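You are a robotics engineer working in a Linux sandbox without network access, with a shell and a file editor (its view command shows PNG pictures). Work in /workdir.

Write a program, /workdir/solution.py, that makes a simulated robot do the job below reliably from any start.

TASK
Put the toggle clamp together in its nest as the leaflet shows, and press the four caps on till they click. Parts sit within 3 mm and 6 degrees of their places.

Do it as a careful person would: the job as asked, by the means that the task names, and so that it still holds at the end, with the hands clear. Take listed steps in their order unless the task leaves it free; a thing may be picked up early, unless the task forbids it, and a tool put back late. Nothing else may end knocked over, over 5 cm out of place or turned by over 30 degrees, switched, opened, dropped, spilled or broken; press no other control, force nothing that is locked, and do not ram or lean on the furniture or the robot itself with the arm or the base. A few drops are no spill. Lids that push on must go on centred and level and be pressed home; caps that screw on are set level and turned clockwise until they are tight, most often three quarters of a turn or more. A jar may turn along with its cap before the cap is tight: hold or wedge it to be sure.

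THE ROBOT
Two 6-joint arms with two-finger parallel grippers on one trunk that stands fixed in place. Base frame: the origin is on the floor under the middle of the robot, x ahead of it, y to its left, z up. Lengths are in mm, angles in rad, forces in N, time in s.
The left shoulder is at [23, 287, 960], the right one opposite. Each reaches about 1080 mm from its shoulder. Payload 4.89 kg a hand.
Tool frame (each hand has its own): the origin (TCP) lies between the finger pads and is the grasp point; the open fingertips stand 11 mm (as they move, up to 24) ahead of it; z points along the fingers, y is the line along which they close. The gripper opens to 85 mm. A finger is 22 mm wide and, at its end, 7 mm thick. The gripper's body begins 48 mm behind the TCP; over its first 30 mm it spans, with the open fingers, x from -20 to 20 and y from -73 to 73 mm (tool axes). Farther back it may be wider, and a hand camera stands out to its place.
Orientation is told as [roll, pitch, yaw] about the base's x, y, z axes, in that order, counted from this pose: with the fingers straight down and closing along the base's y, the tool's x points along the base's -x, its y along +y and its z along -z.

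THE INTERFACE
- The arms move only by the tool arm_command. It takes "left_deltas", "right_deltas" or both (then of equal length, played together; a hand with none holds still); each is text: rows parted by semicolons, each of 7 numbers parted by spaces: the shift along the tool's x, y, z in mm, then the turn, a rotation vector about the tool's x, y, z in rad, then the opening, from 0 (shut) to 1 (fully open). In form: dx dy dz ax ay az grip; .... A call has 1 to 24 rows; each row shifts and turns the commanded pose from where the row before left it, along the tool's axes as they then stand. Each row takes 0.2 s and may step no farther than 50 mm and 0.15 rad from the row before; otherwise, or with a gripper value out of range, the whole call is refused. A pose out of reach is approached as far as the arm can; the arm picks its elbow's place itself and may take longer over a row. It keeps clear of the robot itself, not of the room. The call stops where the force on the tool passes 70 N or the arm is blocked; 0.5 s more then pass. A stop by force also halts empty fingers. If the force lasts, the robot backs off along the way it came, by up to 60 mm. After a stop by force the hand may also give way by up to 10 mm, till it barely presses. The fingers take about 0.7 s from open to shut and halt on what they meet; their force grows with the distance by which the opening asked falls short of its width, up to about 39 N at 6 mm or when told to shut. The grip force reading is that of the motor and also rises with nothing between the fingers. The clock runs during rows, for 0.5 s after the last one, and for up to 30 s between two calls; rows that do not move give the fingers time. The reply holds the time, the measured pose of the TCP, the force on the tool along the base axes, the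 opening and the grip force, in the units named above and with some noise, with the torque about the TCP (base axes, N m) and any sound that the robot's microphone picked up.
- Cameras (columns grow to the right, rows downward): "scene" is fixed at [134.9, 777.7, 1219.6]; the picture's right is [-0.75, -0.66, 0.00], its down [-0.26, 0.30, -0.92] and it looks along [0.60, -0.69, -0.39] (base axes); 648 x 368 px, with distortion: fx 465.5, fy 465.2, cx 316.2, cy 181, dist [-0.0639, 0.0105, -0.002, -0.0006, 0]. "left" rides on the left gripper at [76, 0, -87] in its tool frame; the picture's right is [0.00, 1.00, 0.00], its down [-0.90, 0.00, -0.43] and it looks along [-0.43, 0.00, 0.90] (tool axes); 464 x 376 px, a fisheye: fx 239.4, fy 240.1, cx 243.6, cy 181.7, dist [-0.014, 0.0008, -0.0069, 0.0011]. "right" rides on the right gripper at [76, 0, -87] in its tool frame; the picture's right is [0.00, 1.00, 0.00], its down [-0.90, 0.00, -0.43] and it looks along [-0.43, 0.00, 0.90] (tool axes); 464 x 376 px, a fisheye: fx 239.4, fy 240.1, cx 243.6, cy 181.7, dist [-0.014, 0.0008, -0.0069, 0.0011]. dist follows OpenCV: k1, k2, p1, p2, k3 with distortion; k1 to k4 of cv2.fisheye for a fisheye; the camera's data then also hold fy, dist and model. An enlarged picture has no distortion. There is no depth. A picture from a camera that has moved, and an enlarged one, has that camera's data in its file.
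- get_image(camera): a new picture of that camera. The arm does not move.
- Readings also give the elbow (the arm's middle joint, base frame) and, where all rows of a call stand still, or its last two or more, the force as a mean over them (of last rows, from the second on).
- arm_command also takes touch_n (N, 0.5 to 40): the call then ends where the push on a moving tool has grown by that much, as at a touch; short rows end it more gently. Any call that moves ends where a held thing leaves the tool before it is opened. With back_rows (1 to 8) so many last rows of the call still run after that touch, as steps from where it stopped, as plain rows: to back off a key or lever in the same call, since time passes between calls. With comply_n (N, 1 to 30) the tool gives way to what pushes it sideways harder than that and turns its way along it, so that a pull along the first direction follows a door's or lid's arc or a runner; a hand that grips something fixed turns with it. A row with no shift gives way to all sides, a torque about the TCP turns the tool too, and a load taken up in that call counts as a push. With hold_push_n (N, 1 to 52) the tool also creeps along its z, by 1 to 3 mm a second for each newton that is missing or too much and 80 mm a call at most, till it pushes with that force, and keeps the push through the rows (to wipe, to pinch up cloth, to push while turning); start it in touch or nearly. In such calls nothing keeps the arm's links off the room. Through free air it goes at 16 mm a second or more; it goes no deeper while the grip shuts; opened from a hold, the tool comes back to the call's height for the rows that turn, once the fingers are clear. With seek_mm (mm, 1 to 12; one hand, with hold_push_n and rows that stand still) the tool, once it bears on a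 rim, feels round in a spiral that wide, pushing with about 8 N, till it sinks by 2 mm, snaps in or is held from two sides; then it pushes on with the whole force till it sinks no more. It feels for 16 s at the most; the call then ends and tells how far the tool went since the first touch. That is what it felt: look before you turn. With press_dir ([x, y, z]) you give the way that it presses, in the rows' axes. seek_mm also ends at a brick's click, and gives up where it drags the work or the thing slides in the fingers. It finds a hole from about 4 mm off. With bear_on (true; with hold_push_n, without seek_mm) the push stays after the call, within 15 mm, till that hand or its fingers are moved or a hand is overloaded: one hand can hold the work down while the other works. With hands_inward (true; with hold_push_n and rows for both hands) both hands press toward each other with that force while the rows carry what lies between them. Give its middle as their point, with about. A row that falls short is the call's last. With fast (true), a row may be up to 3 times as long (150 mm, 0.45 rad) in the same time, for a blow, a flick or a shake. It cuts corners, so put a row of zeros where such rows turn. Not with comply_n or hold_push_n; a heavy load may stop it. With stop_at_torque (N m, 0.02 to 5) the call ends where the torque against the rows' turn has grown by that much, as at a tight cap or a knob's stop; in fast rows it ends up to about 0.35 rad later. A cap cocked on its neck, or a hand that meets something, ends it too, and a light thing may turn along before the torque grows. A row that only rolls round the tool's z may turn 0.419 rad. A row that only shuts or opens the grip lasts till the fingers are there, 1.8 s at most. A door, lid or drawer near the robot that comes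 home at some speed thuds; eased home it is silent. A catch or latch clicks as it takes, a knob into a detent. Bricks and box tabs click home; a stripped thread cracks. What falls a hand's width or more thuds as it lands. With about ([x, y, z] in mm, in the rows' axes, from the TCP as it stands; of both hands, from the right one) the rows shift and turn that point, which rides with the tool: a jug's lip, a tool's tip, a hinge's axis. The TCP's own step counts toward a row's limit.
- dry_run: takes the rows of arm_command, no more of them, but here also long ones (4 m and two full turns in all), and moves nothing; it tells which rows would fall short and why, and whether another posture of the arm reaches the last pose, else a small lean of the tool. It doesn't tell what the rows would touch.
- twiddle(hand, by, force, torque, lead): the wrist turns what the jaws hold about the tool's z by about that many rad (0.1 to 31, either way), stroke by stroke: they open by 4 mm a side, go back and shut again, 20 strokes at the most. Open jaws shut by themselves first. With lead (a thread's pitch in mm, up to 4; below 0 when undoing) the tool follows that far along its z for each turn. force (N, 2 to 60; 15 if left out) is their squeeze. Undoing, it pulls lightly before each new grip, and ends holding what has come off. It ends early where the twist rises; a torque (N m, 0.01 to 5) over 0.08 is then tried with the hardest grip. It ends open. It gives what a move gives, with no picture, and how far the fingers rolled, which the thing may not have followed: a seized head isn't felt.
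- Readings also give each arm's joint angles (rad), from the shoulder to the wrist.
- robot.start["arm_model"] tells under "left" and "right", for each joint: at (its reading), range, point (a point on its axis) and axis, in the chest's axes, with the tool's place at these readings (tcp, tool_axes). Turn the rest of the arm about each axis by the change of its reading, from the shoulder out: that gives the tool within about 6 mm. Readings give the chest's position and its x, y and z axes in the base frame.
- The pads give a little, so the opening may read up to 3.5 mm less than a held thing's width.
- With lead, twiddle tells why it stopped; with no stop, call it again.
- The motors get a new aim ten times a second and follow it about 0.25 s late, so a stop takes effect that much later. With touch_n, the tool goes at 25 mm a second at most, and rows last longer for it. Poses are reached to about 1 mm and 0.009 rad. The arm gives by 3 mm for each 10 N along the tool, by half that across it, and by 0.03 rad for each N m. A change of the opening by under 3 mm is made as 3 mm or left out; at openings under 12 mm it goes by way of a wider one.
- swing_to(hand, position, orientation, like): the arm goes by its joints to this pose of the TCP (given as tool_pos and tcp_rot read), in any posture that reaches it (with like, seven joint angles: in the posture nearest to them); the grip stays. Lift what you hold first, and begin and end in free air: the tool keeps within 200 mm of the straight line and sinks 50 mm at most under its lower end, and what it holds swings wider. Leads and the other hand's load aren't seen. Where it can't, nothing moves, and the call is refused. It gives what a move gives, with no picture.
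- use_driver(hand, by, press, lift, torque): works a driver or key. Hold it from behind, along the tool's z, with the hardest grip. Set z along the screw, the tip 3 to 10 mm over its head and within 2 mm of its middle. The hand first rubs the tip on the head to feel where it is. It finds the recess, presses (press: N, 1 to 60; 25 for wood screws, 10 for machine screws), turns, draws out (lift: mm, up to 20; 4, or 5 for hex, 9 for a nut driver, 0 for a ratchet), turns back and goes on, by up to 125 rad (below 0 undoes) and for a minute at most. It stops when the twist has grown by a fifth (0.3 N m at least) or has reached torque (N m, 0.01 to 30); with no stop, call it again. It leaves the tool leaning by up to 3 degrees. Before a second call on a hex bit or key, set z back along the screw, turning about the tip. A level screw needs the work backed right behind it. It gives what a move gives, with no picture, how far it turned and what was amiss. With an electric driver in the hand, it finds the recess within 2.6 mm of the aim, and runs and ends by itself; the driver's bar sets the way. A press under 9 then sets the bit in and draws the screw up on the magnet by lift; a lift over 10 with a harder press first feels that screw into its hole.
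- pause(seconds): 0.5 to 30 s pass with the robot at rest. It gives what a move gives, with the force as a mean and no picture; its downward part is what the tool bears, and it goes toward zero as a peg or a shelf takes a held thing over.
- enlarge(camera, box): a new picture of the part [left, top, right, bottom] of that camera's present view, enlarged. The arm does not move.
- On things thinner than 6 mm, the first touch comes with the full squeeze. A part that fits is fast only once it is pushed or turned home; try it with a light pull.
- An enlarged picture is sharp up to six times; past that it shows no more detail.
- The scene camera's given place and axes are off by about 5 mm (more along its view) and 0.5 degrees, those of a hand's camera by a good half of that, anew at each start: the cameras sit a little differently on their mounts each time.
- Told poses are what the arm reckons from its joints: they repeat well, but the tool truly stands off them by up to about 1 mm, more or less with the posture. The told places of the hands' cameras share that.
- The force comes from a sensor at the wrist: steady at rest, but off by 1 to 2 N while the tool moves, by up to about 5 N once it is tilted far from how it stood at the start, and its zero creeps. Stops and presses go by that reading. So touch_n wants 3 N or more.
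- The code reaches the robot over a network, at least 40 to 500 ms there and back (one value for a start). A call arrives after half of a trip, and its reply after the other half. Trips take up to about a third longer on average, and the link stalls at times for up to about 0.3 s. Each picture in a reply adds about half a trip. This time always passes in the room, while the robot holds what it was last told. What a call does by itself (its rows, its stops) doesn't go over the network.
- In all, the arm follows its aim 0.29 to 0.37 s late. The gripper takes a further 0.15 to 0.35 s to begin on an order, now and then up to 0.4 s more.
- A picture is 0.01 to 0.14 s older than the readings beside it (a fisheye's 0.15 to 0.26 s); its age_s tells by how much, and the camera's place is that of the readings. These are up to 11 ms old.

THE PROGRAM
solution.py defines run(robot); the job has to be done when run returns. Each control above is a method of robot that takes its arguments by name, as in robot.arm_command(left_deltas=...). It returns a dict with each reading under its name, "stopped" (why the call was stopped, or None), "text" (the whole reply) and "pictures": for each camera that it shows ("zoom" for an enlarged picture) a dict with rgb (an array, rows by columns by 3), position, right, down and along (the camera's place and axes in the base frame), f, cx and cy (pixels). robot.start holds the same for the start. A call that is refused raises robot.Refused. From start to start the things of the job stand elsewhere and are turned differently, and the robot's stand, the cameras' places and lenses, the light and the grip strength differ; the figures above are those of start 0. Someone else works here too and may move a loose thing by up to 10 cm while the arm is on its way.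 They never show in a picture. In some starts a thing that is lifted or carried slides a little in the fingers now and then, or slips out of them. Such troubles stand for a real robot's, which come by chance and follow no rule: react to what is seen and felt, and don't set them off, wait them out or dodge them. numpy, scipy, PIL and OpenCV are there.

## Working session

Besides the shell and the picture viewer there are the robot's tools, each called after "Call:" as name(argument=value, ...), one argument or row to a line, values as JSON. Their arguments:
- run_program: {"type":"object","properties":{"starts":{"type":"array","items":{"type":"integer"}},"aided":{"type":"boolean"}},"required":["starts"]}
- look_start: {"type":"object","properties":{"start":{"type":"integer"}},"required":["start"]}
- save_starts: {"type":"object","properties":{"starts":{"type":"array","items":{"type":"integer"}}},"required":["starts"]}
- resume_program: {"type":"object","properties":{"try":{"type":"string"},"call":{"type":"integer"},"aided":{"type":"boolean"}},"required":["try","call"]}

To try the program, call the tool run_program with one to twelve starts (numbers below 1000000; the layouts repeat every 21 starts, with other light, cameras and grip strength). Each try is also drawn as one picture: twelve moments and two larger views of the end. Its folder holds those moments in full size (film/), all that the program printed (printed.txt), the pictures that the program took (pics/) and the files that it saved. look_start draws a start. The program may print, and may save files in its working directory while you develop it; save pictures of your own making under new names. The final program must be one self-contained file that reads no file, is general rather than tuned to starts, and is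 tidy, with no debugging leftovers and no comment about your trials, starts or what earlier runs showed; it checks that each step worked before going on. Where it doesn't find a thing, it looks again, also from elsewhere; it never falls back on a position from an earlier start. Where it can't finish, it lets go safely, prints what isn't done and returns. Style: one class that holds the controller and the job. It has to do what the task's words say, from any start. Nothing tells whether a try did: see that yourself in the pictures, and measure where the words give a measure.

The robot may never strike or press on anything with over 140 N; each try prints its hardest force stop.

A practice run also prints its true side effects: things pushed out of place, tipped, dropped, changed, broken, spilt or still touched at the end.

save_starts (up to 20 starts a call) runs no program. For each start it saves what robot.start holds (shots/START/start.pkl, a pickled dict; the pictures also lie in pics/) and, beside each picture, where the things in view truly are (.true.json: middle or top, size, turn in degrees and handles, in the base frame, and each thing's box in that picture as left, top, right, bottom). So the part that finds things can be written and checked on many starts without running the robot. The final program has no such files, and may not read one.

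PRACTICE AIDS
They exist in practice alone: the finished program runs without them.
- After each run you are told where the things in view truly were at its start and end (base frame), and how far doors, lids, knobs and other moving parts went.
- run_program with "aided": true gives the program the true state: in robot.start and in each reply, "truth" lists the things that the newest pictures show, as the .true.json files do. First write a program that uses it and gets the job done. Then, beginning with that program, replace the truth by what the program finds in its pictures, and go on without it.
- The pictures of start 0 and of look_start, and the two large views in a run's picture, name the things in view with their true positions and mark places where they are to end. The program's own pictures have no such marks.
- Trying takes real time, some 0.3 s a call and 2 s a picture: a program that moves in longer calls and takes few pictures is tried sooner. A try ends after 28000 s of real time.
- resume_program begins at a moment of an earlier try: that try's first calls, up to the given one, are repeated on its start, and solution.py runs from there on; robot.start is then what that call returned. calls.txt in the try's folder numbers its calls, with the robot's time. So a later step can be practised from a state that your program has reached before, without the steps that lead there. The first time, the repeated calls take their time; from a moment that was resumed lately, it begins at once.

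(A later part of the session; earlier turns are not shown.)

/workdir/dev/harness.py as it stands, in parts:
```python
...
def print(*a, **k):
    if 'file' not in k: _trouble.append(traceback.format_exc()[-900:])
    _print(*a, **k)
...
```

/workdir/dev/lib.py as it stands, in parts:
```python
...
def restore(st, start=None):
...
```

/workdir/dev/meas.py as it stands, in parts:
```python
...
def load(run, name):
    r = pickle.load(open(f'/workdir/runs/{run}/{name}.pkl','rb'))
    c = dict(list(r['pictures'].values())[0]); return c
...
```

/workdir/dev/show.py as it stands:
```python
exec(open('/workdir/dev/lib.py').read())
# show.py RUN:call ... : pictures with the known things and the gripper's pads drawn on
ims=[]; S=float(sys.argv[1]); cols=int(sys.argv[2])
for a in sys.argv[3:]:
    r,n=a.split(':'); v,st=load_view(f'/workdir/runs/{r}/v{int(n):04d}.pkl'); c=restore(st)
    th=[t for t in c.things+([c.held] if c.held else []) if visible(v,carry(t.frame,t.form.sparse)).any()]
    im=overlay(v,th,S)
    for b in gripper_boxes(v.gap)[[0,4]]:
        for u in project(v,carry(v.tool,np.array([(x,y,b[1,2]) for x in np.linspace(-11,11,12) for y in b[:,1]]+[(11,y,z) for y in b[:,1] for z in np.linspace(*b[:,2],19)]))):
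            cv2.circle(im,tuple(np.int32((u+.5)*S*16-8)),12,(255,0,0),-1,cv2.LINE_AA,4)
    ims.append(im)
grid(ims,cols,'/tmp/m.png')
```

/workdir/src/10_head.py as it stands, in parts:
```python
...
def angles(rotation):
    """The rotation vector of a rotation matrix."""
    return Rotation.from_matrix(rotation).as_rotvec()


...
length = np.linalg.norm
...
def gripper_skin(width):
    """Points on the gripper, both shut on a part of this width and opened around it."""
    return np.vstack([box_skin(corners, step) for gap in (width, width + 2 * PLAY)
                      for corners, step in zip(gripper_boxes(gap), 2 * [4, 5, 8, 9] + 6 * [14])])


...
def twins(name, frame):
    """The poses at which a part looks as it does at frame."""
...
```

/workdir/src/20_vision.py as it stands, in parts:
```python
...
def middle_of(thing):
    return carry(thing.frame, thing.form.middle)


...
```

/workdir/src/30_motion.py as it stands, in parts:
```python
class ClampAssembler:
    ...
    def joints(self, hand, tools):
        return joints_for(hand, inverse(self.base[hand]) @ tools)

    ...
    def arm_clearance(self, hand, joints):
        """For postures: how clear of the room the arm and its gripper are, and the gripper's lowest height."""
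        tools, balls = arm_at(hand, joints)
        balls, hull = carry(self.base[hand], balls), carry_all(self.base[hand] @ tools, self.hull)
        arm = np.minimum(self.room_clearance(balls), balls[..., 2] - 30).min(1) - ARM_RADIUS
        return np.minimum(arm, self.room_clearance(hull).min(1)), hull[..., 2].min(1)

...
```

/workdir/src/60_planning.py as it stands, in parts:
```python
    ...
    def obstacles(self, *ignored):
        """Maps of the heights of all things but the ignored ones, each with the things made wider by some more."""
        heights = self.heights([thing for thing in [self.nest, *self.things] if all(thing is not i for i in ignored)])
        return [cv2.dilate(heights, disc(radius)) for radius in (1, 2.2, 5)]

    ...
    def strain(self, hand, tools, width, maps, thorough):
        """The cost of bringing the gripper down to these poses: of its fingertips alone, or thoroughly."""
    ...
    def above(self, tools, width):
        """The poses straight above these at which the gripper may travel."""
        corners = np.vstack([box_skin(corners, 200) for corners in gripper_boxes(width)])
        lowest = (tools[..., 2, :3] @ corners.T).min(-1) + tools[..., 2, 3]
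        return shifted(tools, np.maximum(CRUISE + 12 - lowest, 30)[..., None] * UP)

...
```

Call:
run_program(
  starts=[43,45,46,49,50,51,56,57],
)

```text
start 43: the program ran to its end; ended at 1114 s after 434 calls; force stops 0; side effects: none; picture: runs/012_start43/film.png
truly, at the start (base frame, mm): pivot pin middle [606.0, -95.0, 758.0], turned -101.0 degrees; pivot pin middle [627.0, -168.0, 758.0], turned 123.0 degrees; pivot pin middle [826.0, -80.0, 766.0], turned -98.0 degrees; pivot pin middle [843.0, -212.0, 766.0], turned 140.0 degrees; lower base cheek middle [909.0, 394.0, 757.0], turned 140.0 degrees; toggle link middle [881.0, -316.0, 760.0], turned -95.0 degrees; bronze bush middle [601.0, -52.0, 746.0], turned 27.0 degrees; upper base cheek middle [864.0, 254.0, 773.0], turned -97.0 degrees; toggle link middle [877.0, -368.0, 760.0], turned -95.0 degrees; bronze bush middle [826.0, -8.0, 754.0], turned -129.0 degrees; clamp arm middle [680.0, 119.0, 746.0], turned 94.0 degrees; clamp handle middle [689.0, -289.0, 749.0], turned -90.0 degrees; clamp spindle middle [705.0, 321.0, 748.0], turned -25.0 degrees; push cap middle [699.0, -30.0, 746.0], turned -177.0 degrees; push cap middle [1003.0, -245.0, 746.0], turned -151.0 degrees; push cap middle [809.0, -440.0, 746.0], turned -150.0 degrees
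truly, at the end (base frame, mm): pivot pin middle [821.0, 21.0, 779.0], turned -68.0 degrees; pivot pin middle [854.0, -30.0, 779.0], turned 122.0 degrees; pivot pin middle [789.0, 20.0, 779.0], turned -102.0 degrees; pivot pin middle [856.0, 20.0, 779.0], turned 152.0 degrees; lower base cheek middle [819.0, -5.0, 762.0], turned -90.0 degrees; toggle link middle [839.0, 21.0, 770.0], turned -92.0 degrees; bronze bush middle [854.0, -30.0, 778.0], turned 21.0 degrees; upper base cheek middle [820.0, -5.0, 794.0], turned -90.0 degrees; toggle link middle [839.0, 21.0, 786.0], turned -91.0 degrees; bronze bush middle [789.0, 20.0, 778.0], turned -78.0 degrees; clamp arm middle [854.0, -46.0, 778.0], turned -91.0 degrees; clamp handle middle [805.0, 82.0, 778.0], turned -90.0 degrees; clamp spindle middle [824.0, -110.0, 778.0], turned -89.0 degrees; push cap middle [821.0, 21.0, 795.0], turned -8.0 degrees; push cap middle [789.0, 20.0, 795.0], turned -152.0 degrees; push cap middle [856.0, 20.0, 795.0], turned 173.0 degrees
The clamp is assembled and its four caps have clicked.

start 45: the program ran to its end; ended at 1272 s after 468 calls; force stops 0; side effects: none; picture: runs/012_start45/film.png
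truly, at the start (base frame, mm): pivot pin middle [850.0, -187.0, 758.0], turned -163.0 degrees; pivot pin middle [849.0, -93.0, 766.0], turned 26.0 degrees; pivot pin middle [865.0, -270.0, 766.0], turned -156.0 degrees; pivot pin middle [611.0, -387.0, 758.0], turned 79.0 degrees; lower base cheek middle [811.0, 437.0, 756.0], turned 152.0 degrees; toggle link middle [891.0, -340.0, 760.0], turned -90.0 degrees; bronze bush middle [799.0, 7.0, 754.0], turned 92.0 degrees; upper base cheek middle [763.0, 309.0, 773.0], turned -93.0 degrees; toggle link middle [891.0, -392.0, 760.0], turned -90.0 degrees; bronze bush middle [716.0, -211.0, 746.0], turned 111.0 degrees; clamp arm middle [608.0, 239.0, 746.0], turned -71.0 degrees; clamp handle middle [644.0, 40.0, 749.0], turned -44.0 degrees; clamp spindle middle [677.0, 308.0, 748.0], turned 2.0 degrees; push cap middle [807.0, -76.0, 754.0], turned 140.0 degrees; push cap middle [656.0, -316.0, 746.0], turned -82.0 degrees; push cap middle [610.0, -444.0, 746.0], turned 172.0 degrees
truly, at the end (base frame, mm): pivot pin middle [821.0, 21.0, 779.0], turned -150.0 degrees; pivot pin middle [788.0, 20.0, 779.0], turned -34.0 degrees; pivot pin middle [856.0, 20.0, 779.0], turned -148.0 degrees; pivot pin middle [854.0, -31.0, 779.0], turned 100.0 degrees; lower base cheek middle [819.0, -5.0, 763.0], turned -90.0 degrees; toggle link middle [839.0, 20.0, 770.0], turned -92.0 degrees; upper base cheek middle [763.0, 309.0, 773.0], turned -93.0 degrees; toggle link middle [891.0, -392.0, 760.0], turned -90.0 degrees; bronze bush middle [788.0, 20.0, 778.0], turned 125.0 degrees; clamp arm middle [608.0, 239.0, 746.0], turned -71.0 degrees; clamp handle middle [644.0, 40.0, 749.0], turned -44.0 degrees; clamp spindle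 middle [677.0, 308.0, 748.0], turned 2.0 degrees; push cap middle [637.0, -70.0, 746.0], turned 139.0 degrees; push cap middle [656.0, -316.0, 746.0], turned -82.0 degrees; push cap middle [610.0, -444.0, 746.0], turned 172.0 degrees; push cap middle [1064.0, -295.0, 746.0], turned 77.0 degrees
Trouble: no bush is to be seen.
Trouble: no bush is to be seen.
Trouble: no bush is to be seen.
Not done: fit the bush, fit the handle, fit the arm, fit the link, fit the upper cheek, fit the cap, fit the cap, fit the cap, fit the cap, fit the spindle.

start 46: the program ran to its end; ended at 1262 s after 506 calls; force stops 0; side effects: none; picture: runs/012_start46/film.png
truly, at the start (base frame, mm): pivot pin middle [854.0, -64.0, 766.0], turned -157.0 degrees; pivot pin middle [732.0, -61.0, 758.0], turned -157.0 degrees; pivot pin middle [1046.0, -437.0, 758.0], turned -10.0 degrees; pivot pin middle [864.0, -373.0, 766.0], turned 12.0 degrees; lower base cheek middle [827.0, 490.0, 758.0], turned 83.0 degrees; toggle link middle [943.0, -328.0, 760.0], turned -90.0 degrees; bronze bush middle [883.0, 43.0, 754.0], turned -12.0 degrees; upper base cheek middle [916.0, 328.0, 773.0], turned -79.0 degrees; toggle link middle [943.0, -380.0, 760.0], turned -90.0 degrees; bronze bush middle [742.0, -117.0, 746.0], turned -82.0 degrees; clamp arm middle [742.0, 91.0, 746.0], turned 76.0 degrees; clamp handle middle [752.0, -323.0, 749.0], turned -94.0 degrees; clamp spindle middle [782.0, 246.0, 748.0], turned 17.0 degrees; push cap middle [962.0, -18.0, 746.0], turned 87.0 degrees; push cap middle [976.0, -449.0, 746.0], turned 27.0 degrees; push cap middle [713.0, -167.0, 746.0], turned 56.0 degrees
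truly, at the end (base frame, mm): pivot pin middle [872.0, 21.0, 779.0], turned -147.0 degrees; pivot pin middle [907.0, 20.0, 779.0], turned 32.0 degrees; lower base cheek middle [869.0, -5.0, 762.0], turned -90.0 degrees; toggle link middle [889.0, 20.0, 770.0], turned -92.0 degrees; upper base cheek middle [870.0, -5.0, 794.0], turned -90.0 degrees; toggle link middle [889.0, 21.0, 786.0], turned -92.0 degrees; bronze bush middle [905.0, -30.0, 778.0], turned -69.0 degrees; clamp arm middle [905.0, -46.0, 778.0], turned -90.0 degrees; clamp handle middle [855.0, 82.0, 778.0], turned -90.0 degrees; clamp spindle middle [876.0, -110.0, 778.0], turned -90.0 degrees; push cap middle [838.0, 20.0, 795.0], turned 78.0 degrees; push cap middle [904.0, -30.0, 795.0], turned 102.0 degrees; push cap middle [907.0, 20.0, 795.0], turned 69.0 degrees; push cap middle [872.0, 21.0, 795.0], turned -15.0 degrees
The clamp is assembled and its four caps have clicked.

start 49: the program ran to its end; ended at 1020 s after 435 calls; force stops 0; side effects: none; picture: runs/012_start49/film.png
truly, at the start (base frame, mm): pivot pin middle [677.0, -220.0, 758.0], turned 47.0 degrees; pivot pin middle [603.0, -28.0, 758.0], turned -28.0 degrees; pivot pin middle [708.0, -136.0, 758.0], turned 172.0 degrees; pivot pin middle [878.0, -323.0, 766.0], turned -165.0 degrees; lower base cheek middle [881.0, 404.0, 759.0], turned 129.0 degrees; toggle link middle [899.0, -360.0, 760.0], turned -87.0 degrees; bronze bush middle [806.0, -12.0, 754.0], turned 76.0 degrees; upper base cheek middle [893.0, 260.0, 773.0], turned -81.0 degrees; toggle link middle [902.0, -412.0, 760.0], turned -87.0 degrees; bronze bush middle [684.0, -1.0, 746.0], turned 125.0 degrees; clamp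 arm middle [751.0, 255.0, 746.0], turned 90.0 degrees; clamp handle middle [665.0, -391.0, 749.0], turned 83.0 degrees; clamp spindle middle [676.0, 149.0, 748.0], turned 24.0 degrees; push cap middle [1001.0, -411.0, 746.0], turned 122.0 degrees; push cap middle [670.0, -36.0, 746.0], turned -165.0 degrees; push cap middle [706.0, -562.0, 746.0], turned -3.0 degrees
truly, at the end (base frame, mm): pivot pin middle [857.0, -30.0, 779.0], turned 77.0 degrees; pivot pin middle [821.0, -29.0, 779.0], turned -15.0 degrees; pivot pin middle [788.0, -30.0, 779.0], turned 170.0 degrees; pivot pin middle [854.0, -80.0, 779.0], turned -167.0 degrees; lower base cheek middle [819.0, -55.0, 762.0], turned -90.0 degrees; toggle link middle [839.0, -30.0, 770.0], turned -91.0 degrees; upper base cheek middle [819.0, -55.0, 794.0], turned -90.0 degrees; toggle link middle [839.0, -30.0, 786.0], turned -92.0 degrees; bronze bush middle [789.0, -30.0, 778.0], turned 106.0 degrees; clamp arm middle [855.0, -96.0, 778.0], turned -90.0 degrees; clamp handle middle [805.0, 31.0, 778.0], turned -90.0 degrees; clamp spindle middle [827.0, -160.0, 778.0], turned -90.0 degrees; push cap middle [857.0, -30.0, 795.0], turned 136.0 degrees; push cap middle [788.0, -30.0, 795.0], turned 179.0 degrees; push cap middle [821.0, -29.0, 795.0], turned 177.0 degrees; push cap middle [854.0, -80.0, 795.0], turned 74.0 degrees
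The clamp is assembled and its four caps have clicked.

start 50: the program ran to its end; ended at 1097 s after 443 calls; force stops 0; side effects: none; picture: runs/012_start50/film.png
truly, at the start (base frame, mm): pivot pin middle [599.0, -275.0, 758.0], turned 16.0 degrees; pivot pin middle [840.0, -549.0, 758.0], turned 148.0 degrees; pivot pin middle [662.0, -296.0, 758.0], turned -152.0 degrees; pivot pin middle [600.0, -112.0, 758.0], turned 176.0 degrees; lower base cheek middle [680.0, 143.0, 742.0], turned -2.0 degrees; toggle link middle [874.0, -398.0, 760.0], turned -91.0 degrees; upper base cheek middle [883.0, 243.0, 773.0], turned -95.0 degrees; toggle link middle [873.0, -450.0, 760.0], turned -91.0 degrees; bronze bush middle [791.0, -371.0, 754.0], turned 135.0 degrees; clamp arm middle [779.0, 276.0, 746.0], turned -83.0 degrees; clamp handle middle [640.0, -437.0, 749.0], turned -91.0 degrees; clamp spindle middle [641.0, 273.0, 748.0], turned -19.0 degrees; push cap middle [692.0, -4.0, 746.0], turned -25.0 degrees; push cap middle [936.0, -218.0, 746.0], turned 104.0 degrees; push cap middle [692.0, -245.0, 746.0], turned -126.0 degrees; push cap middle [840.0, -97.0, 754.0], turned 139.0 degrees
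truly, at the end (base frame, mm): pivot pin middle [856.0, -30.0, 779.0], turned 34.0 degrees; pivot pin middle [854.0, -80.0, 779.0], turned -123.0 degrees; pivot pin middle [821.0, -29.0, 779.0], turned -148.0 degrees; pivot pin middle [788.0, -30.0, 779.0], turned 171.0 degrees; lower base cheek middle [819.0, -55.0, 762.0], turned -90.0 degrees; toggle link middle [839.0, -29.0, 770.0], turned -90.0 degrees; upper base cheek middle [819.0, -55.0, 794.0], turned -90.0 degrees; toggle link middle [839.0, -30.0, 786.0], turned -91.0 degrees; bronze bush middle [788.0, -30.0, 778.0], turned 150.0 degrees; clamp arm middle [855.0, -97.0, 778.0], turned -90.0 degrees; clamp handle middle [805.0, 31.0, 778.0], turned -90.0 degrees; clamp spindle middle [827.0, -160.0, 778.0], turned -90.0 degrees; push cap middle [788.0, -30.0, 795.0], turned -59.0 degrees; push cap middle [854.0, -80.0, 795.0], turned 121.0 degrees; push cap middle [856.0, -30.0, 795.0], turned -106.0 degrees; push cap middle [821.0, -29.0, 795.0], turned 106.0 degrees
The clamp is assembled and its four caps have clicked.

start 51: the program ran to its end; ended at 1121 s after 472 calls; force stops 0; side effects: none; picture: runs/012_start51/film.png
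truly, at the start (base frame, mm): pivot pin middle [741.0, 2.0, 758.0], turned 158.0 degrees; pivot pin middle [898.0, -46.0, 766.0], turned -74.0 degrees; pivot pin middle [755.0, -336.0, 758.0], turned -69.0 degrees; pivot pin middle [700.0, -407.0, 758.0], turned 166.0 degrees; lower base cheek middle [1029.0, 397.0, 745.0], turned -121.0 degrees; toggle link middle [943.0, -328.0, 760.0], turned -90.0 degrees; bronze bush middle [656.0, -77.0, 746.0], turned 57.0 degrees; upper base cheek middle [907.0, 263.0, 773.0], turned -105.0 degrees; toggle link middle [943.0, -380.0, 760.0], turned -90.0 degrees; bronze bush middle [840.0, -189.0, 746.0], turned -152.0 degrees; clamp arm middle [710.0, 116.0, 746.0], turned 41.0 degrees; clamp handle middle [710.0, -204.0, 749.0], turned -119.0 degrees; clamp spindle middle [776.0, 377.0, 748.0], turned -23.0 degrees; push cap middle [1078.0, -399.0, 746.0], turned 149.0 degrees; push cap middle [993.0, -57.0, 746.0], turned -86.0 degrees; push cap middle [842.0, -279.0, 754.0], turned -172.0 degrees
truly, at the end (base frame, mm): pivot pin middle [906.0, 20.0, 779.0], turned -34.0 degrees; pivot pin middle [904.0, -30.0, 779.0], turned -170.0 degrees; lower base cheek middle [869.0, -4.0, 762.0], turned -90.0 degrees; toggle link middle [889.0, 21.0, 770.0], turned -92.0 degrees; bronze bush middle [838.0, 20.0, 778.0], turned 57.0 degrees; upper base cheek middle [870.0, -5.0, 794.0], turned -90.0 degrees; toggle link middle [889.0, 21.0, 786.0], turned -91.0 degrees; bronze bush middle [904.0, -30.0, 778.0], turned -51.0 degrees; clamp arm middle [905.0, -46.0, 778.0], turned -90.0 degrees; clamp handle middle [855.0, 82.0, 778.0], turned -90.0 degrees; clamp spindle middle [875.0, -110.0, 778.0], turned -90.0 degrees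; push cap middle [838.0, 20.0, 795.0], turned 154.0 degrees; push cap middle [904.0, -30.0, 795.0], turned 178.0 degrees; push cap middle [871.0, 21.0, 795.0], turned -88.0 degrees; push cap middle [906.0, 20.0, 795.0], turned -139.0 degrees
The clamp is assembled and its four caps have clicked.

start 56: the program ran to its end; ended at 1001 s after 430 calls; force stops 0; side effects: none; picture: runs/012_start56/film.png
truly, at the start (base frame, mm): pivot pin middle [931.0, -261.0, 758.0], turned -95.0 degrees; pivot pin middle [719.0, -463.0, 745.0], turned 118.0 degrees; pivot pin middle [758.0, -530.0, 758.0], turned 102.0 degrees; pivot pin middle [651.0, -309.0, 758.0], turned -139.0 degrees; lower base cheek middle [939.0, 345.0, 745.0], turned 45.0 degrees; toggle link middle [887.0, -420.0, 760.0], turned -88.0 degrees; bronze bush middle [835.0, -178.0, 754.0], turned 26.0 degrees; upper base cheek middle [896.0, 177.0, 773.0], turned -92.0 degrees; toggle link middle [888.0, -472.0, 760.0], turned -88.0 degrees; bronze bush middle [687.0, -465.0, 746.0], turned 67.0 degrees; clamp arm middle [812.0, 217.0, 746.0], turned -88.0 degrees; clamp handle middle [652.0, -367.0, 749.0], turned 177.0 degrees; clamp spindle middle [643.0, 214.0, 748.0], turned 18.0 degrees; push cap middle [618.0, -56.0, 746.0], turned 140.0 degrees; push cap middle [917.0, -157.0, 746.0], turned 68.0 degrees; push cap middle [1035.0, -399.0, 746.0], turned 5.0 degrees
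truly, at the end (base frame, mm): pivot pin middle [856.0, -80.0, 779.0], turned 79.0 degrees; pivot pin middle [854.0, -130.0, 779.0], turned 145.0 degrees; pivot pin middle [821.0, -79.0, 779.0], turned -127.0 degrees; lower base cheek middle [819.0, -105.0, 762.0], turned -90.0 degrees; toggle link middle [839.0, -79.0, 770.0], turned -92.0 degrees; upper base cheek middle [819.0, -105.0, 794.0], turned -90.0 degrees; toggle link middle [838.0, -79.0, 786.0], turned -91.0 degrees; bronze bush middle [854.0, -129.0, 778.0], turned 97.0 degrees; clamp arm middle [854.0, -146.0, 778.0], turned -90.0 degrees; clamp handle middle [806.0, -18.0, 778.0], turned -91.0 degrees; clamp spindle middle [825.0, -210.0, 778.0], turned -89.0 degrees; push cap middle [821.0, -79.0, 795.0], turned 136.0 degrees; push cap middle [788.0, -80.0, 795.0], turned 58.0 degrees; push cap middle [856.0, -80.0, 795.0], turned -21.0 degrees; push cap middle [854.0, -130.0, 795.0], turned 109.0 degrees
The clamp is assembled and its four caps have clicked.

start 57: the program ran to its end; ended at 644 s after 239 calls; force stops 0; side effects: none; picture: runs/012_start57/film.png
truly, at the start (base frame, mm): pivot pin middle [689.0, -192.0, 758.0], turned -172.0 degrees; pivot pin middle [884.0, -182.0, 745.0], turned -179.0 degrees; pivot pin middle [869.0, -45.0, 766.0], turned 83.0 degrees; pivot pin middle [821.0, -359.0, 766.0], turned -66.0 degrees; lower base cheek middle [970.0, 463.0, 745.0], turned -86.0 degrees; toggle link middle [893.0, -328.0, 760.0], turned -90.0 degrees; bronze bush middle [851.0, 49.0, 754.0], turned -115.0 degrees; upper base cheek middle [895.0, 298.0, 773.0], turned -90.0 degrees; toggle link middle [893.0, -380.0, 760.0], turned -90.0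 degrees; clamp arm middle [760.0, 271.0, 746.0], turned -102.0 degrees; clamp handle middle [683.0, -396.0, 749.0], turned 107.0 degrees; clamp spindle middle [629.0, 304.0, 748.0], turned 14.0 degrees; push cap middle [624.0, 46.0, 746.0], turned -5.0 degrees; push cap middle [690.0, -57.0, 746.0], turned -169.0 degrees; push cap middle [795.0, -442.0, 746.0], turned -9.0 degrees; push cap middle [845.0, -172.0, 746.0], turned 34.0 degrees
truly, at the end (base frame, mm): pivot pin middle [856.0, 20.0, 779.0], turned -157.0 degrees; pivot pin middle [821.0, 21.0, 779.0], turned 0.0 degrees; pivot pin middle [788.0, 20.0, 779.0], turned 143.0 degrees; pivot pin middle [854.0, -30.0, 779.0], turned -51.0 degrees; lower base cheek middle [970.0, 463.0, 745.0], turned -86.0 degrees; toggle link middle [893.0, -328.0, 760.0], turned -90.0 degrees; bronze bush middle [686.0, 4.0, 746.0], turned -84.0 degrees; upper base cheek middle [895.0, 298.0, 773.0], turned -90.0 degrees; toggle link middle [893.0, -380.0, 760.0], turned -90.0 degrees; bronze bush middle [638.0, -100.0, 746.0], turned -86.0 degrees; clamp arm middle [760.0, 271.0, 746.0], turned -102.0 degrees; clamp handle middle [683.0, -396.0, 749.0], turned 107.0 degrees; clamp spindle middle [629.0, 304.0, 748.0], turned 14.0 degrees; push cap middle [624.0, 46.0, 746.0], turned -5.0 degrees; push cap middle [690.0, -57.0, 746.0], turned -169.0 degrees; push cap middle [795.0, -442.0, 746.0], turned -9.0 degrees
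Trouble: the lower cheek could not be fitted.
Trouble: the lower cheek could not be fitted.
Trouble: the lower cheek could not be fitted.
Not done: fit the lower cheek, fit the link, fit the bush, fit the bush, fit the handle, fit the arm, fit the link, fit the upper cheek, fit the cap, fit the cap, fit the cap, fit the cap, fit the spindle.
```

```bash
cd /workdir; awk '{print $2}' /tmp/mon.txt | sort -n | tail -1; sort -k2 -n /tmp/mon.txt | tail -1; for s in 43 45 46 49 50 51 56 57; do echo "== $s $(tail -1 runs/012_start$s/log.txt)"; W=200 dev/lg 012_start$s | grep -E "FAILED|UNCLEAR|NOT SEATED|NO CLICK|LOST|LOOK FOR|STOCK|passed|blocked|felt|arm shift|left the" | head -24; done
```

```text
== 43 [434 161] END
53 felt right 746.77 -> 747.45
59 felt left 747.52 -> 747.75
153 STOCK - [('lower cheek', -234, 75, 10)] + [('upper cheek', -234, 76, 25)]
283 REPLY {} | stopped in row 8 (right hand): the held thing left the tool; the commanded pose is now the measured one
283 LOST link [387. 88. 99.] 0.0
283 PICK FAILED 0.0
285 STOCK - [] + [('link', 388, 89, 11)]
350 STOCK - [] + [('spindle', 73, 219, 1)]
411 arm shift [-0.08 -1.14 -0.01]
== 45 [468 453] END
53 felt right 747.87 -> 747.25
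59 felt left 747.32 -> 747.55
208 STOCK - [('bush', 14, 11, 6)] + []
210 STOCK - [] + [('bush', 163, 214, -1)]
212 STOCK - [('bush', 163, 214, -1)] + []
214 LOOK FOR bush
283 STOCK - [] + [('cap', 315, 277, -1)]
306 LOOK FOR bush
398 LOOK FOR bush
421 STOCK - [('spindle', -286, -111, 1)] + [('pin', 414, 84, 18)]
445 STOCK - [] + [('spindle', -287, -111, 1)]
467 STOCK - [('pin', 413, 86, 18)] + []
== 46 [506 245] END
53 felt right 747.52 -> 748.15
59 felt left 745.89 -> 747.05
315 STOCK - [] + [('spindle', 34, 161, 1)]
318 PINPOINT FAILED [0. -0.2 5.5] [9.1 -6.6 3.] 0.6 z -2.2
318 REACH FAILED [2.1 2.7 5.2]
319 PICK FAILED 22.0
322 STOCK - [('cap', 38, 124, 4)] + [('cap', 37, 125, -1)]
328 PINPOINT FAILED [-0.2 -0.4 5.8] [7.3 -2.9 2.9] 0.59 z -2.1
328 REACH FAILED [0.3 3.2 3.8]
329 PICK FAILED 22.0
334 PINPOINT FAILED [-0.2 -0.2 -4.4] [-3.6 1.8 0.] 0.51 z -6.6
334 REACH FAILED [-1.3 -2.1 14.2]
335 PICK FAILED 22.0
340 PINPOINT FAILED [-0. -0.1 3.1] [-1.7 0. 0.8] 0.51 z -3.5
340 REACH FAILED [0.3 -1.2 5.9]
341 PICK FAILED 22.0
347 PINPOINT FAILED [0. 0.2 0.] [0. -0. 0.] 0.62 z -3.5
347 REACH FAILED [-0.5 -0.7 10.8]
348 PICK FAILED 22.0
353 PINPOINT FAILED [-0.1 0.1 0.1] [0. -0. -0.] 0.62 z -3.5
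353 REACH FAILED [0.3 0.1 10.5]
354 PICK FAILED 22.0
359 PINPOINT FAILED [0. 0. -1.2] [0. -0. -0.] 0.61 z -4.7
359 REACH FAILED [0.4 0.3 12.4]
== 49 [435 152] END
54 felt right 746.25 -> 746.95
60 felt left 747.93 -> 748.05
65 PINPOINT FAILED [0. -0. -0.3] [-0. -0. 0.] 0.55 z 11.8
65 REACH FAILED [0.5 -0.4 10.9]
66 PICK FAILED 20.0
68 STOCK - [('bush', -17, 18, 6)] + []
70 STOCK - [] + [('cap', -63, 39, 8)]
72 STOCK - [('cap', -63, 39, 8)] + [('bush', -64, 40, 6)]
262 STOCK - [] + [('bush', -234, 77, 23)]
307 STOCK - [('bush', -234, 77, 23)] + []
309 STOCK - [('upper cheek', -290, 104, 25)] + [('lower cheek', -290, 103, 9)]
309 LOOK FOR upper cheek
313 STOCK - [('lower cheek', -290, 103, 9)] + [('upper cheek', -290, 104, 25)]
414 arm shift [-0.03 0.67 -0.]
== 50 [443 156] END
53 felt right 747.83 -> 747.95
59 felt left 748.01 -> 747.75
163 HOLD UNCLEAR [0. 0. 0.] [0. 0. 0.] 0.29
173 STOCK - [('lower cheek', -172, -110, 24)] + [('lower cheek', -167, -116, -6)]
402 STOCK - [] + [('pin', 168, 195, -3)]
422 arm shift [0.1 1.64 -0.01]
== 51 [472 155] END
53 felt right 747.93 -> 747.65
59 felt left 746.89 -> 746.85
169 STOCK - [] + [('bush', -309, 58, 16), ('bush', -420, 84, 3)]
343 STOCK - [('bush', -309, 58, 16)] + []
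345 STOCK - [('bush', -420, 84, 3)] + []
448 arm shift [-0.42 0.28 -0.01]
== 56 [430 143] END
53 felt right 747.40 -> 747.35
59 felt left 747.39 -> 747.55
166 STOCK - [('lower cheek', -425, 153, -7)] + [('lower cheek', -424, 151, -2)]
409 arm shift [-0.34 -0.78 -0.01]
== 57 [239 161] END
53 felt right 747.58 -> 747.85
59 felt left 747.44 -> 747.55
61 STOCK - [('cap', 16, 64, 6)] + [('bush', 17, 64, 6)]
204 STOCK - [('bush', 16, -102, -2)] + [('pin', 16, -103, 10)]awk: fatal: cannot open file `/tmp/mon.txt' for reading: No such file or directory
sort: cannot read: /tmp/mon.txt: No such file or directory
```

```bash
cd /workdir; W=900 dev/lg 012_start45 50 60 | grep stock; W=170 dev/lg 012_start45 60 215 | grep -v "TOUCH" | grep -E "STEP|MOVE|STOCK|set down"; ls runs/012_start45/v*.pkl | sed 's/.*v0*//; s/.pkl//' | tr '\n' ' '
```

```text
59 stock [('rest', -348, -23, 4), ('board', 342, 48, 1), ('upper cheek', -289, -26, 25), ('handle', -20, -145, 1), ('lower cheek', -417, 23, 7), ('link', 364, 102, 12), ('arm', -219, -180, -2), ('spindle', -287, -111, 1), ('pin', 114, 61, 18), ('cap', 97, 19, 7), ('pin', 207, 62, 10), ('link', 412, 102, 11), ('bush', 14, 11, 6), ('cap', 336, -132, -1), ('pin', 290, 77, 18), ('cap', 464, -179, -2), ('pin', 406, -178, 10), ('bush', 232, -73, -1)]
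62 MOVE cap right cost 0.9 fall 0 from [97. 19. 7.] tilts [0, 0]
74 set down cap [90. -151. -1.] off [-0.3 -1. 0.8]
76 MOVE pin right final cost 0.9 fall 0 from [114. 61. 18.] tilts [0, 0]
92 STEP pin [-1. 33. 13.]
94 MOVE pin right final cost 0.5 fall 0 from [207. 62. 10.] tilts [0, 0]
110 STEP pin [0. 68. 13.]
112 MOVE pin right final cost 0.7 fall 0 from [289. 77. 18.] tilts [7, 8]
128 STEP pin [50. 66. 13.]
130 MOVE pin right final cost 0.5 fall 0 from [407. -177. 10.] tilts [0, 0]
146 STEP lower cheek [0. 0. 20.]
151 MOVE lower cheek left final cost 1.7 fall 0 from [-417. 22. 8.] tilts [14, 20]
168 STEP link [-1. 33. 20.]
171 MOVE link right final cost 0.9 fall 0 from [360. 104. 11.] tilts [5, 5]
188 STEP bush [0. 0. 24.]
190 MOVE bush right final cost 1.1 fall 0 from [232. -72. -2.] tilts [0, 0]
206 STEP bush [50. 66. 24.]
208 STOCK - [('bush', 14, 11, 6)] + []
210 STOCK - [] + [('bush', 163, 214, -1)]
212 STOCK - [('bush', 163, 214, -1)] + []
3 5 7 9 11 13 16 18 20 22 25 27 29 31 33 35 37 39 42 44 46 48 62 65 76 79 86 92 94 97 104 110 112 115 122 128 130 133 140 146 149 151 154 161 168 171 174 181 188 190 193 200 206 208 210 212 214 217 219 221 223 225 227 231 233 235 237 240 242 244 246 249 252 255 257 259 261 264 266 268 270 272 275 277 279 281 283 286 288 290 292 294 296 300 302 304 306 309 311 313 315 317 319 323 325 327 329 332 334 336 338 341 344 347 349 351 353 356 358 360 362 364 367 369 371 373 375 378 380 382 384 386 388 392 394 396 398 401 403 405 407 409 411 415 417 419 421 424 426 428 430 433 436 439 441 443 445 448 450 452 454 456 459 461 463 465 467 
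```

```bash
cd /workdir; export OMP_NUM_THREADS=1 OPENBLAS_NUM_THREADS=1
cat > /tmp/t.py <<'E'
exec(open('/workdir/dev/lib.py').read())
c=restore(pickle.load(open('runs/012_start45/s0059.pkl','rb')))
p=min([t for t in c.things if t.name=='bush'],key=lambda t:length(middle_of(t)))
print(p.frame)
maps=c.obstacles(p)
h=c.holds['bush'][0]
T=(twins('bush',p.frame)[:,None]@h.tools).reshape(-1,4,4)
for hand in c.hands:
    a=c.strain(hand,T,h.width,maps,False); ok=np.flatnonzero(np.isfinite(a)); b=c.strain(hand,T[ok],h.width,maps,True)
    print(hand,len(T),len(ok),np.isfinite(b).sum())
for play in (3,2,1.5):
    PLAY=play; gripper_skin.cache_clear()
    a=c.strain(hand,T,h.width,maps,False); ok=np.flatnonzero(np.isfinite(a)); b=c.strain(hand,T[ok],h.width,maps,True)
    print(play,len(ok),np.isfinite(b).sum(), (b+np.resize(h.costs,len(T))[ok]).min())
E
python /tmp/t.py; python dev/show.py 1.5 2 012_start45:5 012_start45:62
```

```text
[[ 1.   -0.    0.   13.53]
 [ 0.    1.   -0.   11.37]
 [-0.    0.    1.   -0.14]
 [ 0.    0.    0.    1.  ]]
right 151296 160 0
left 151296 412 0
3 412 0 inf
2 466 0 inf
1.5 526 0 inf
```

View /tmp/m.png

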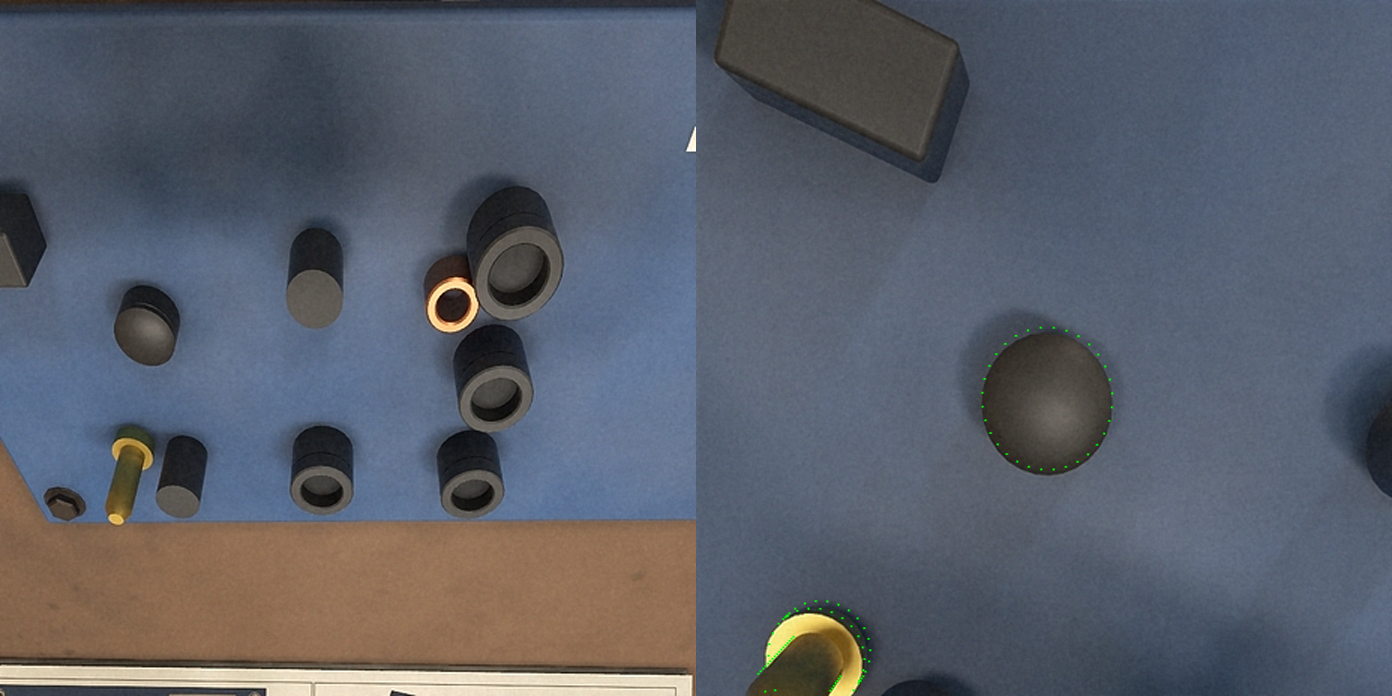

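```bash
cd /workdir; export OMP_NUM_THREADS=1 OPENBLAS_NUM_THREADS=1
W=900 dev/lg 012_start57 50 60 | grep stock;  W=170 dev/lg 012_start57 60 239 | grep -v "TOUCH" | grep -E "STEP|MOVE|STOCK|set down"; ls runs/012_start57/v*.pkl | sed 's/.*v0*//; s/.pkl//' | tail -32| tr '\n' ' '
cat > /tmp/t.py <<'E'
exec(open('/workdir/dev/lib.py').read())
c=restore(pickle.load(open('runs/012_start57/final.pkl','rb')))
p=[t for t in c.things if t.name=='lower cheek'][0]
print(p.frame, p.edges, np.degrees(angles(p.frame[:3,:3])))
maps=c.obstacles(p)
for h in c.holds[p.name]+c.rough_holds[p.name]:
    T=p.frame@h.tools; w=h.width
    for hand in c.hands:
        j,e=c.joints(hand,T); j2,e2=c.joints(hand,c.above(T,w))
        a=c.strain(hand,T,w,maps,False); b=c.strain(hand,T,w,maps,True)
        if e.any(): print(hand,len(T),'easy',e.sum(),(e&e2).sum(),'tips',np.isfinite(a).sum(),'all',np.isfinite(b).sum(),(b+h.costs).min().round(2),'max elbow',j[:,2].max().round(2), c.arm_clearance(hand,j2[e&e2])[0].max())
E
python /tmp/t.py
```

```text
59 stock [('rest', -337, 107, 4), ('board', 330, 50, 1), ('upper cheek', -277, 107, 25), ('handle', 416, -104, 1), ('arm', -251, -28, -2), ('lower cheek', -442, 182, -3), ('spindle', -284, -159, 1), ('link', 347, 106, 12), ('link', 400, 106, 11), ('bush', -28, 62, 6), ('cap', -26, -164, -1), ('pin', 65, 81, 18), ('pin', 379, 33, 18), ('pin', 202, 96, -3), ('cap', 77, -99, -2), ('cap', 461, 9, -1), ('cap', 192, 57, -2), ('cap', 16, 64, 6), ('pin', 212, -100, 10)]
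61 STOCK - [('cap', 16, 64, 6)] + [('bush', 17, 64, 6)]
61 MOVE bush left cost 0.9 fall 0 from [-28. 63. 6.] tilts [0, 0]
73 set down bush [16. -102. -2.] off [0.7 -0.5 0.1]
76 MOVE bush right cost 1.5 fall 0 from [17. 64. 6.] tilts [0, 0]
88 set down bush [121. -150. -2.] off [0.1 -0.7 -0.1]
90 MOVE pin right final cost 0.8 fall 0 from [65. 81. 18.] tilts [7, 8]
106 STEP pin [-1. 33. 13.]
108 MOVE pin right cost 6.4 fall 0 from [202. 96. -3.] tilts [2, 2]
120 set down pin [-68. -102. -2.] off [-1.5 1.1 0.3]
123 MOVE pin left final cost 3.2 fall 0 from [-68. -101. -2.] tilts [58, 38]
140 STEP pin [0. 68. 13.]
142 MOVE pin left final cost 0.5 fall 0 from [212. -100. 10.] tilts [0, 0]
159 STEP pin [50. 66. 13.]
162 MOVE pin right final cost 0.5 fall 0 from [379. 34. 18.] tilts [0, 0]
178 STEP lower cheek [0. 0. 20.]
204 STOCK - [('bush', 16, -102, -2)] + [('pin', 16, -103, 10)]
204 STEP lower cheek [0. 0. 20.]
232 STEP lower cheek [0. 0. 20.]
159 162 165 172 178 181 183 185 187 189 191 193 195 198 200 202 204 206 209 211 213 215 217 219 221 223 226 228 230 232 235 237 [[   1.     -0.06    0.02 -465.43]
 [   0.06    0.98    0.21  153.09]
 [  -0.03   -0.21    0.98   10.44]
 [   0.      0.      0.      1.  ]] 0.8363406400422791 [-12.13   1.6    3.52]Traceback (most recent call last):
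  File "/tmp/t.py", line 11, in <module>
    if e.any(): print(hand,len(T),'easy',e.sum(),(e&e2).sum(),'tips',np.isfinite(a).sum(),'all',np.isfinite(b).sum(),(b+h.costs).min().round(2),'max elbow',j[:,2].max().round(2), c.arm_clearance(hand,j2[e&e2])[0].max())
                                                                                                                                                                                   ~~~~~~~~~~~~~~~~~~~~~~~~~~~~~~~~~~~~~^^
    return umr_maximum(a, axis, None, out, keepdims, initial, where)
ValueError: zero-size array to reduction operation maximum which has no identity
```

```bash
cd /workdir; export OMP_NUM_THREADS=1 OPENBLAS_NUM_THREADS=1
W=900 dev/lg 012_start46 50 60 | grep stock;  W=150 dev/lg 012_start46 312 420 | grep -v "TOUCH" | grep -E "STEP|MOVE|STOCK|set down|pinpoint|PINP"; python dev/show.py 0.75 4 012_start46:315 012_start46:318 012_start46:322 012_start46:328 012_start46:334 012_start46:347 012_start50:163 012_start50:173
```

```text
59 stock [('rest', -367, 64, 4), ('board', 330, 51, 1), ('handle', 343, -85, 1), ('upper cheek', -308, 77, 25), ('link', 347, 106, 12), ('arm', -70, -96, -2), ('spindle', -226, -55, 1), ('link', 399, 106, 11), ('lower cheek', -470, -12, 12), ('cap', 188, -124, -1), ('pin', 85, 17, 18), ('pin', 393, 27, 18), ('pin', 82, -106, 10), ('bush', 138, -96, -2), ('bush', -23, 46, 6), ('cap', 132, -131, -1), ('pin', 457, 210, 10), ('cap', 468, 140, -2), ('cap', 37, 124, -1)]
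312 STEP cap [0. 0. 40.]
315 STOCK - [] + [('spindle', 34, 161, 1)]
315 MOVE cap right final cost 1.8 fall 0 from [38. 125. -1.] tilts [22, 23]
318 PINPOINT FAILED [0. -0.2 5.5] [9.1 -6.6 3.] 0.6 z -2.2
322 STOCK - [('cap', 38, 124, 4)] + [('cap', 37, 125, -1)]
325 MOVE cap right final cost 1.8 fall 0 from [37. 125. -1.] tilts [22, 23]
328 PINPOINT FAILED [-0.2 -0.4 5.8] [7.3 -2.9 2.9] 0.59 z -2.1
331 MOVE cap right final cost 1.8 fall 0 from [38. 125. 4.] tilts [29, 23]
334 PINPOINT FAILED [-0.2 -0.2 -4.4] [-3.6 1.8 0.] 0.51 z -6.6
337 MOVE cap right final cost 1.8 fall 0 from [37. 124. -0.] tilts [26, 23]
340 PINPOINT FAILED [-0. -0.1 3.1] [-1.7 0. 0.8] 0.51 z -3.5
344 MOVE cap right final cost 1.8 fall 0 from [38. 124. 3.] tilts [24, 23]
347 PINPOINT FAILED [0. 0.2 0.] [0. -0. 0.] 0.62 z -3.5
350 MOVE cap right final cost 1.8 fall 0 from [38. 124. 3.] tilts [24, 23]
353 PINPOINT FAILED [-0.1 0.1 0.1] [0. -0. -0.] 0.62 z -3.5
356 MOVE cap right final cost 1.8 fall 0 from [38. 124. 3.] tilts [24, 23]
359 PINPOINT FAILED [0. 0. -1.2] [0. -0. -0.] 0.61 z -4.7
362 MOVE cap right final cost 1.8 fall 0 from [38. 124. 2.] tilts [24, 23]
365 PINPOINT FAILED [0. 0.1 2.2] [-0.7 1. 0.] 0.59 z -2.6
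368 MOVE cap right final cost 1.8 fall 0 from [38. 124. 4.] tilts [24, 23]
371 PINPOINT FAILED [0.1 0.2 -0.6] [0. -0. -0.] 0.61 z -3.2
374 MOVE cap right final cost 1.8 fall 0 from [38. 124. 3.] tilts [24, 23]
377 PINPOINT FAILED [-0. -0.1 -0.7] [-0. 0. 0.] 0.62 z -4.0
380 MOVE cap right final cost 1.8 fall 0 from [38. 124. 2.] tilts [24, 23]
383 PINPOINT FAILED [0. -0.1 3.1] [2.9 -1.3 3.] 0.66 z -1.0
386 MOVE cap right final cost 1.8 fall 0 from [37. 124. 5.] tilts [26, 23]
389 PINPOINT FAILED [-0. -0. -0.2] [-0. 0. 0.1] 0.62 z -1.2
392 MOVE cap right final cost 1.8 fall 0 from [38. 124. 5.] tilts [26, 23]
395 PINPOINT FAILED [-0.3 -0.1 -6.1] [-5.9 3.9 2.1] 0.71 z -7.4
398 MOVE cap right final cost 1.8 fall 0 from [37. 124. -1.] tilts [23, 23]
401 pinpoint [-0.1 -0.1 0.3] [0. -0. -0.] 0.89 z -7.1
416 STEP cap [-1. 33. 40.]
420 MOVE cap left final cost 1.3 fall 0 from [131. -130. -1.] tilts [0, 0]
```

View /tmp/m.png

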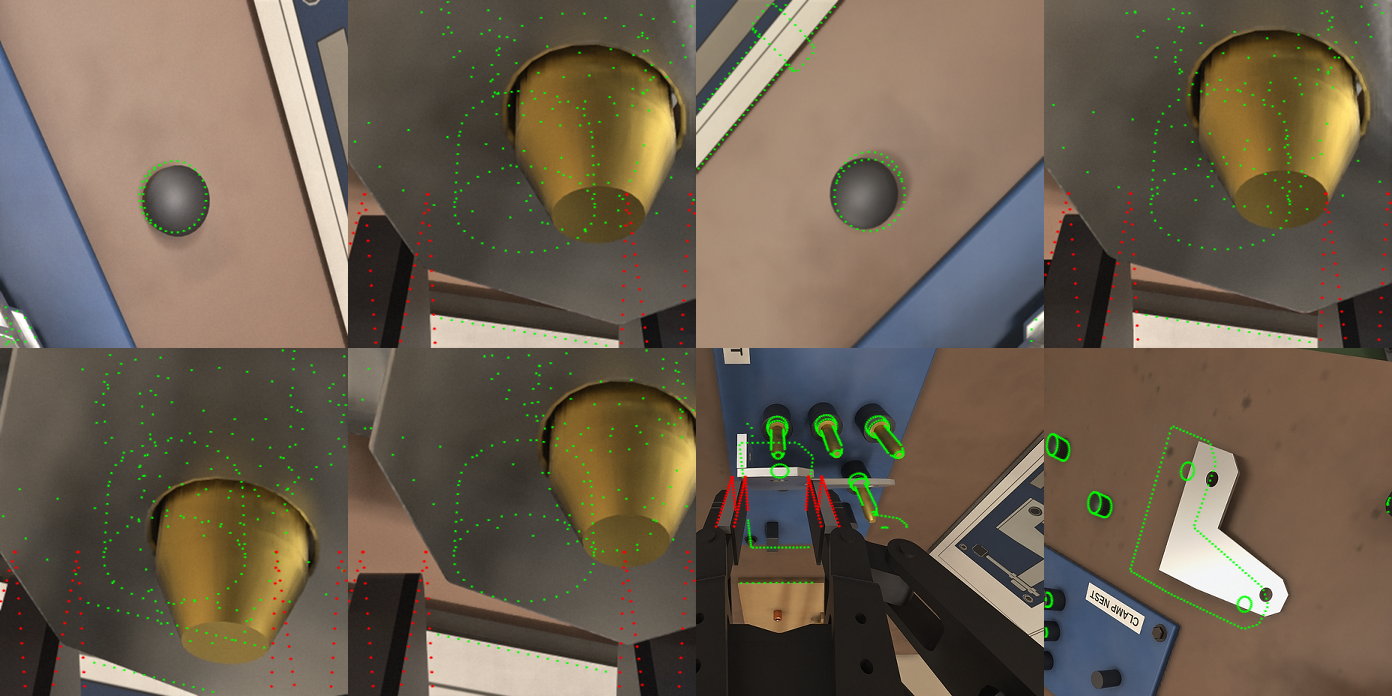

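```bash
cd /workdir; export OMP_NUM_THREADS=1 OPENBLAS_NUM_THREADS=1
W=190 dev/lg 012_start50 146 196; sed -n '155,172p' runs/012_start50/calls.txt | cut -c1-260; ls runs/012_start50/ | grep -v pkl; python dev/show.py 1 3 012_start50:156 012_start50:163 012_start50:186
```

```text
148 seated pin [-0. 0.7 1.3] [0.3 0.1 -0.] 1.0
148 STEP lower cheek [0. 0. 20.]
153 MOVE lower cheek left final cost 2.1 fall 0 from [-172. -109. -6.] tilts [12, 10]
156 pinpoint [0. -0. 0.] [0.1 -0. 0.1] 0.85 z 4.4
158 reached [0.5 -0.4 -0.4]
160 picked 34.0
162 REPLY {'touch_n': 4.0} | stopped in row 6 (left hand): TOUCH; the commanded pose now lies on the row's line, as far along as the tool got
163 HOLD UNCLEAR [0. 0. 0.] [0. 0. 0.] 0.29
166 REPLY {'touch_n': 4.0} | stopped in row 13 (left hand): TOUCH; the commanded pose now lies on the row's line, as far along as the tool got
167 REPLY {'touch_n': 4.0} | stopped in row 6 (left hand): TOUCH; the commanded pose now lies on the row's line, as far along as the tool got
169 set down lower cheek [-172. -110. 24.] off [0.2 -0.6 30.2]
173 STOCK - [('lower cheek', -172, -110, 24)] + [('lower cheek', -167, -116, -6)]
178 MOVE lower cheek right final cost 1.8 fall 0 from [-168. -117. -5.] tilts [22, 20]
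181 pinpoint [0. 0. -0.] [-0.1 0.1 0.1] 0.87 z 4.7
183 reached [0.6 0.5 -0.8]
185 picked 34.0
188 in hand [0.3 0.3 0.2] [-0.4 -0. -0.8] 0.9
191 inserted [-0.2 -0.6 0.9] [0.9, 0.3, -1.9]
195 seated lower cheek [0. 0.7 -0.5] [-0.5 0.4 -0.7] 0.89
195 STEP link [-1. 33. 20.]
155 409.1 s arm_command
156 409.3 s enlarge
157 414.1 s arm_command
158 416.2 s arm_command
159 418.8 s arm_command
160 421.3 s arm_command
161 424.8 s arm_command
162 427.1 s arm_command
163 427.4 s enlarge
164 430.0 s arm_command
165 433.6 s arm_command
166 436.8 s arm_command
167 438.8 s arm_command
168 440.3 s arm_command
169 442.4 s arm_command
170 445.3 s arm_command
171 445.6 s enlarge
172 448.1 s arm_command
calls.txt
film
film.png
log.txt
pics
printed.txt
solution.pyTraceback (most recent call last):
  File "/workdir/dev/show.py", line 5, in <module>
    r,n=a.split(':'); v,st=load_view(f'/workdir/runs/{r}/v{int(n):04d}.pkl'); c=restore(st)
                           ~~~~~~~~~^^^^^^^^^^^^^^^^^^^^^^^^^^^^^^^^^^^^^^^^
  File "<string>", line 36, in load_view
FileNotFoundError: [Errno 2] No such file or directory: '/workdir/runs/012_start50/v0186.pkl'
```

```bash
cd /workdir; export OMP_NUM_THREADS=1 OPENBLAS_NUM_THREADS=1
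python dev/show.py 1 3 012_start50:156 012_start50:163 012_start50:188
```

```text
(no output)
```

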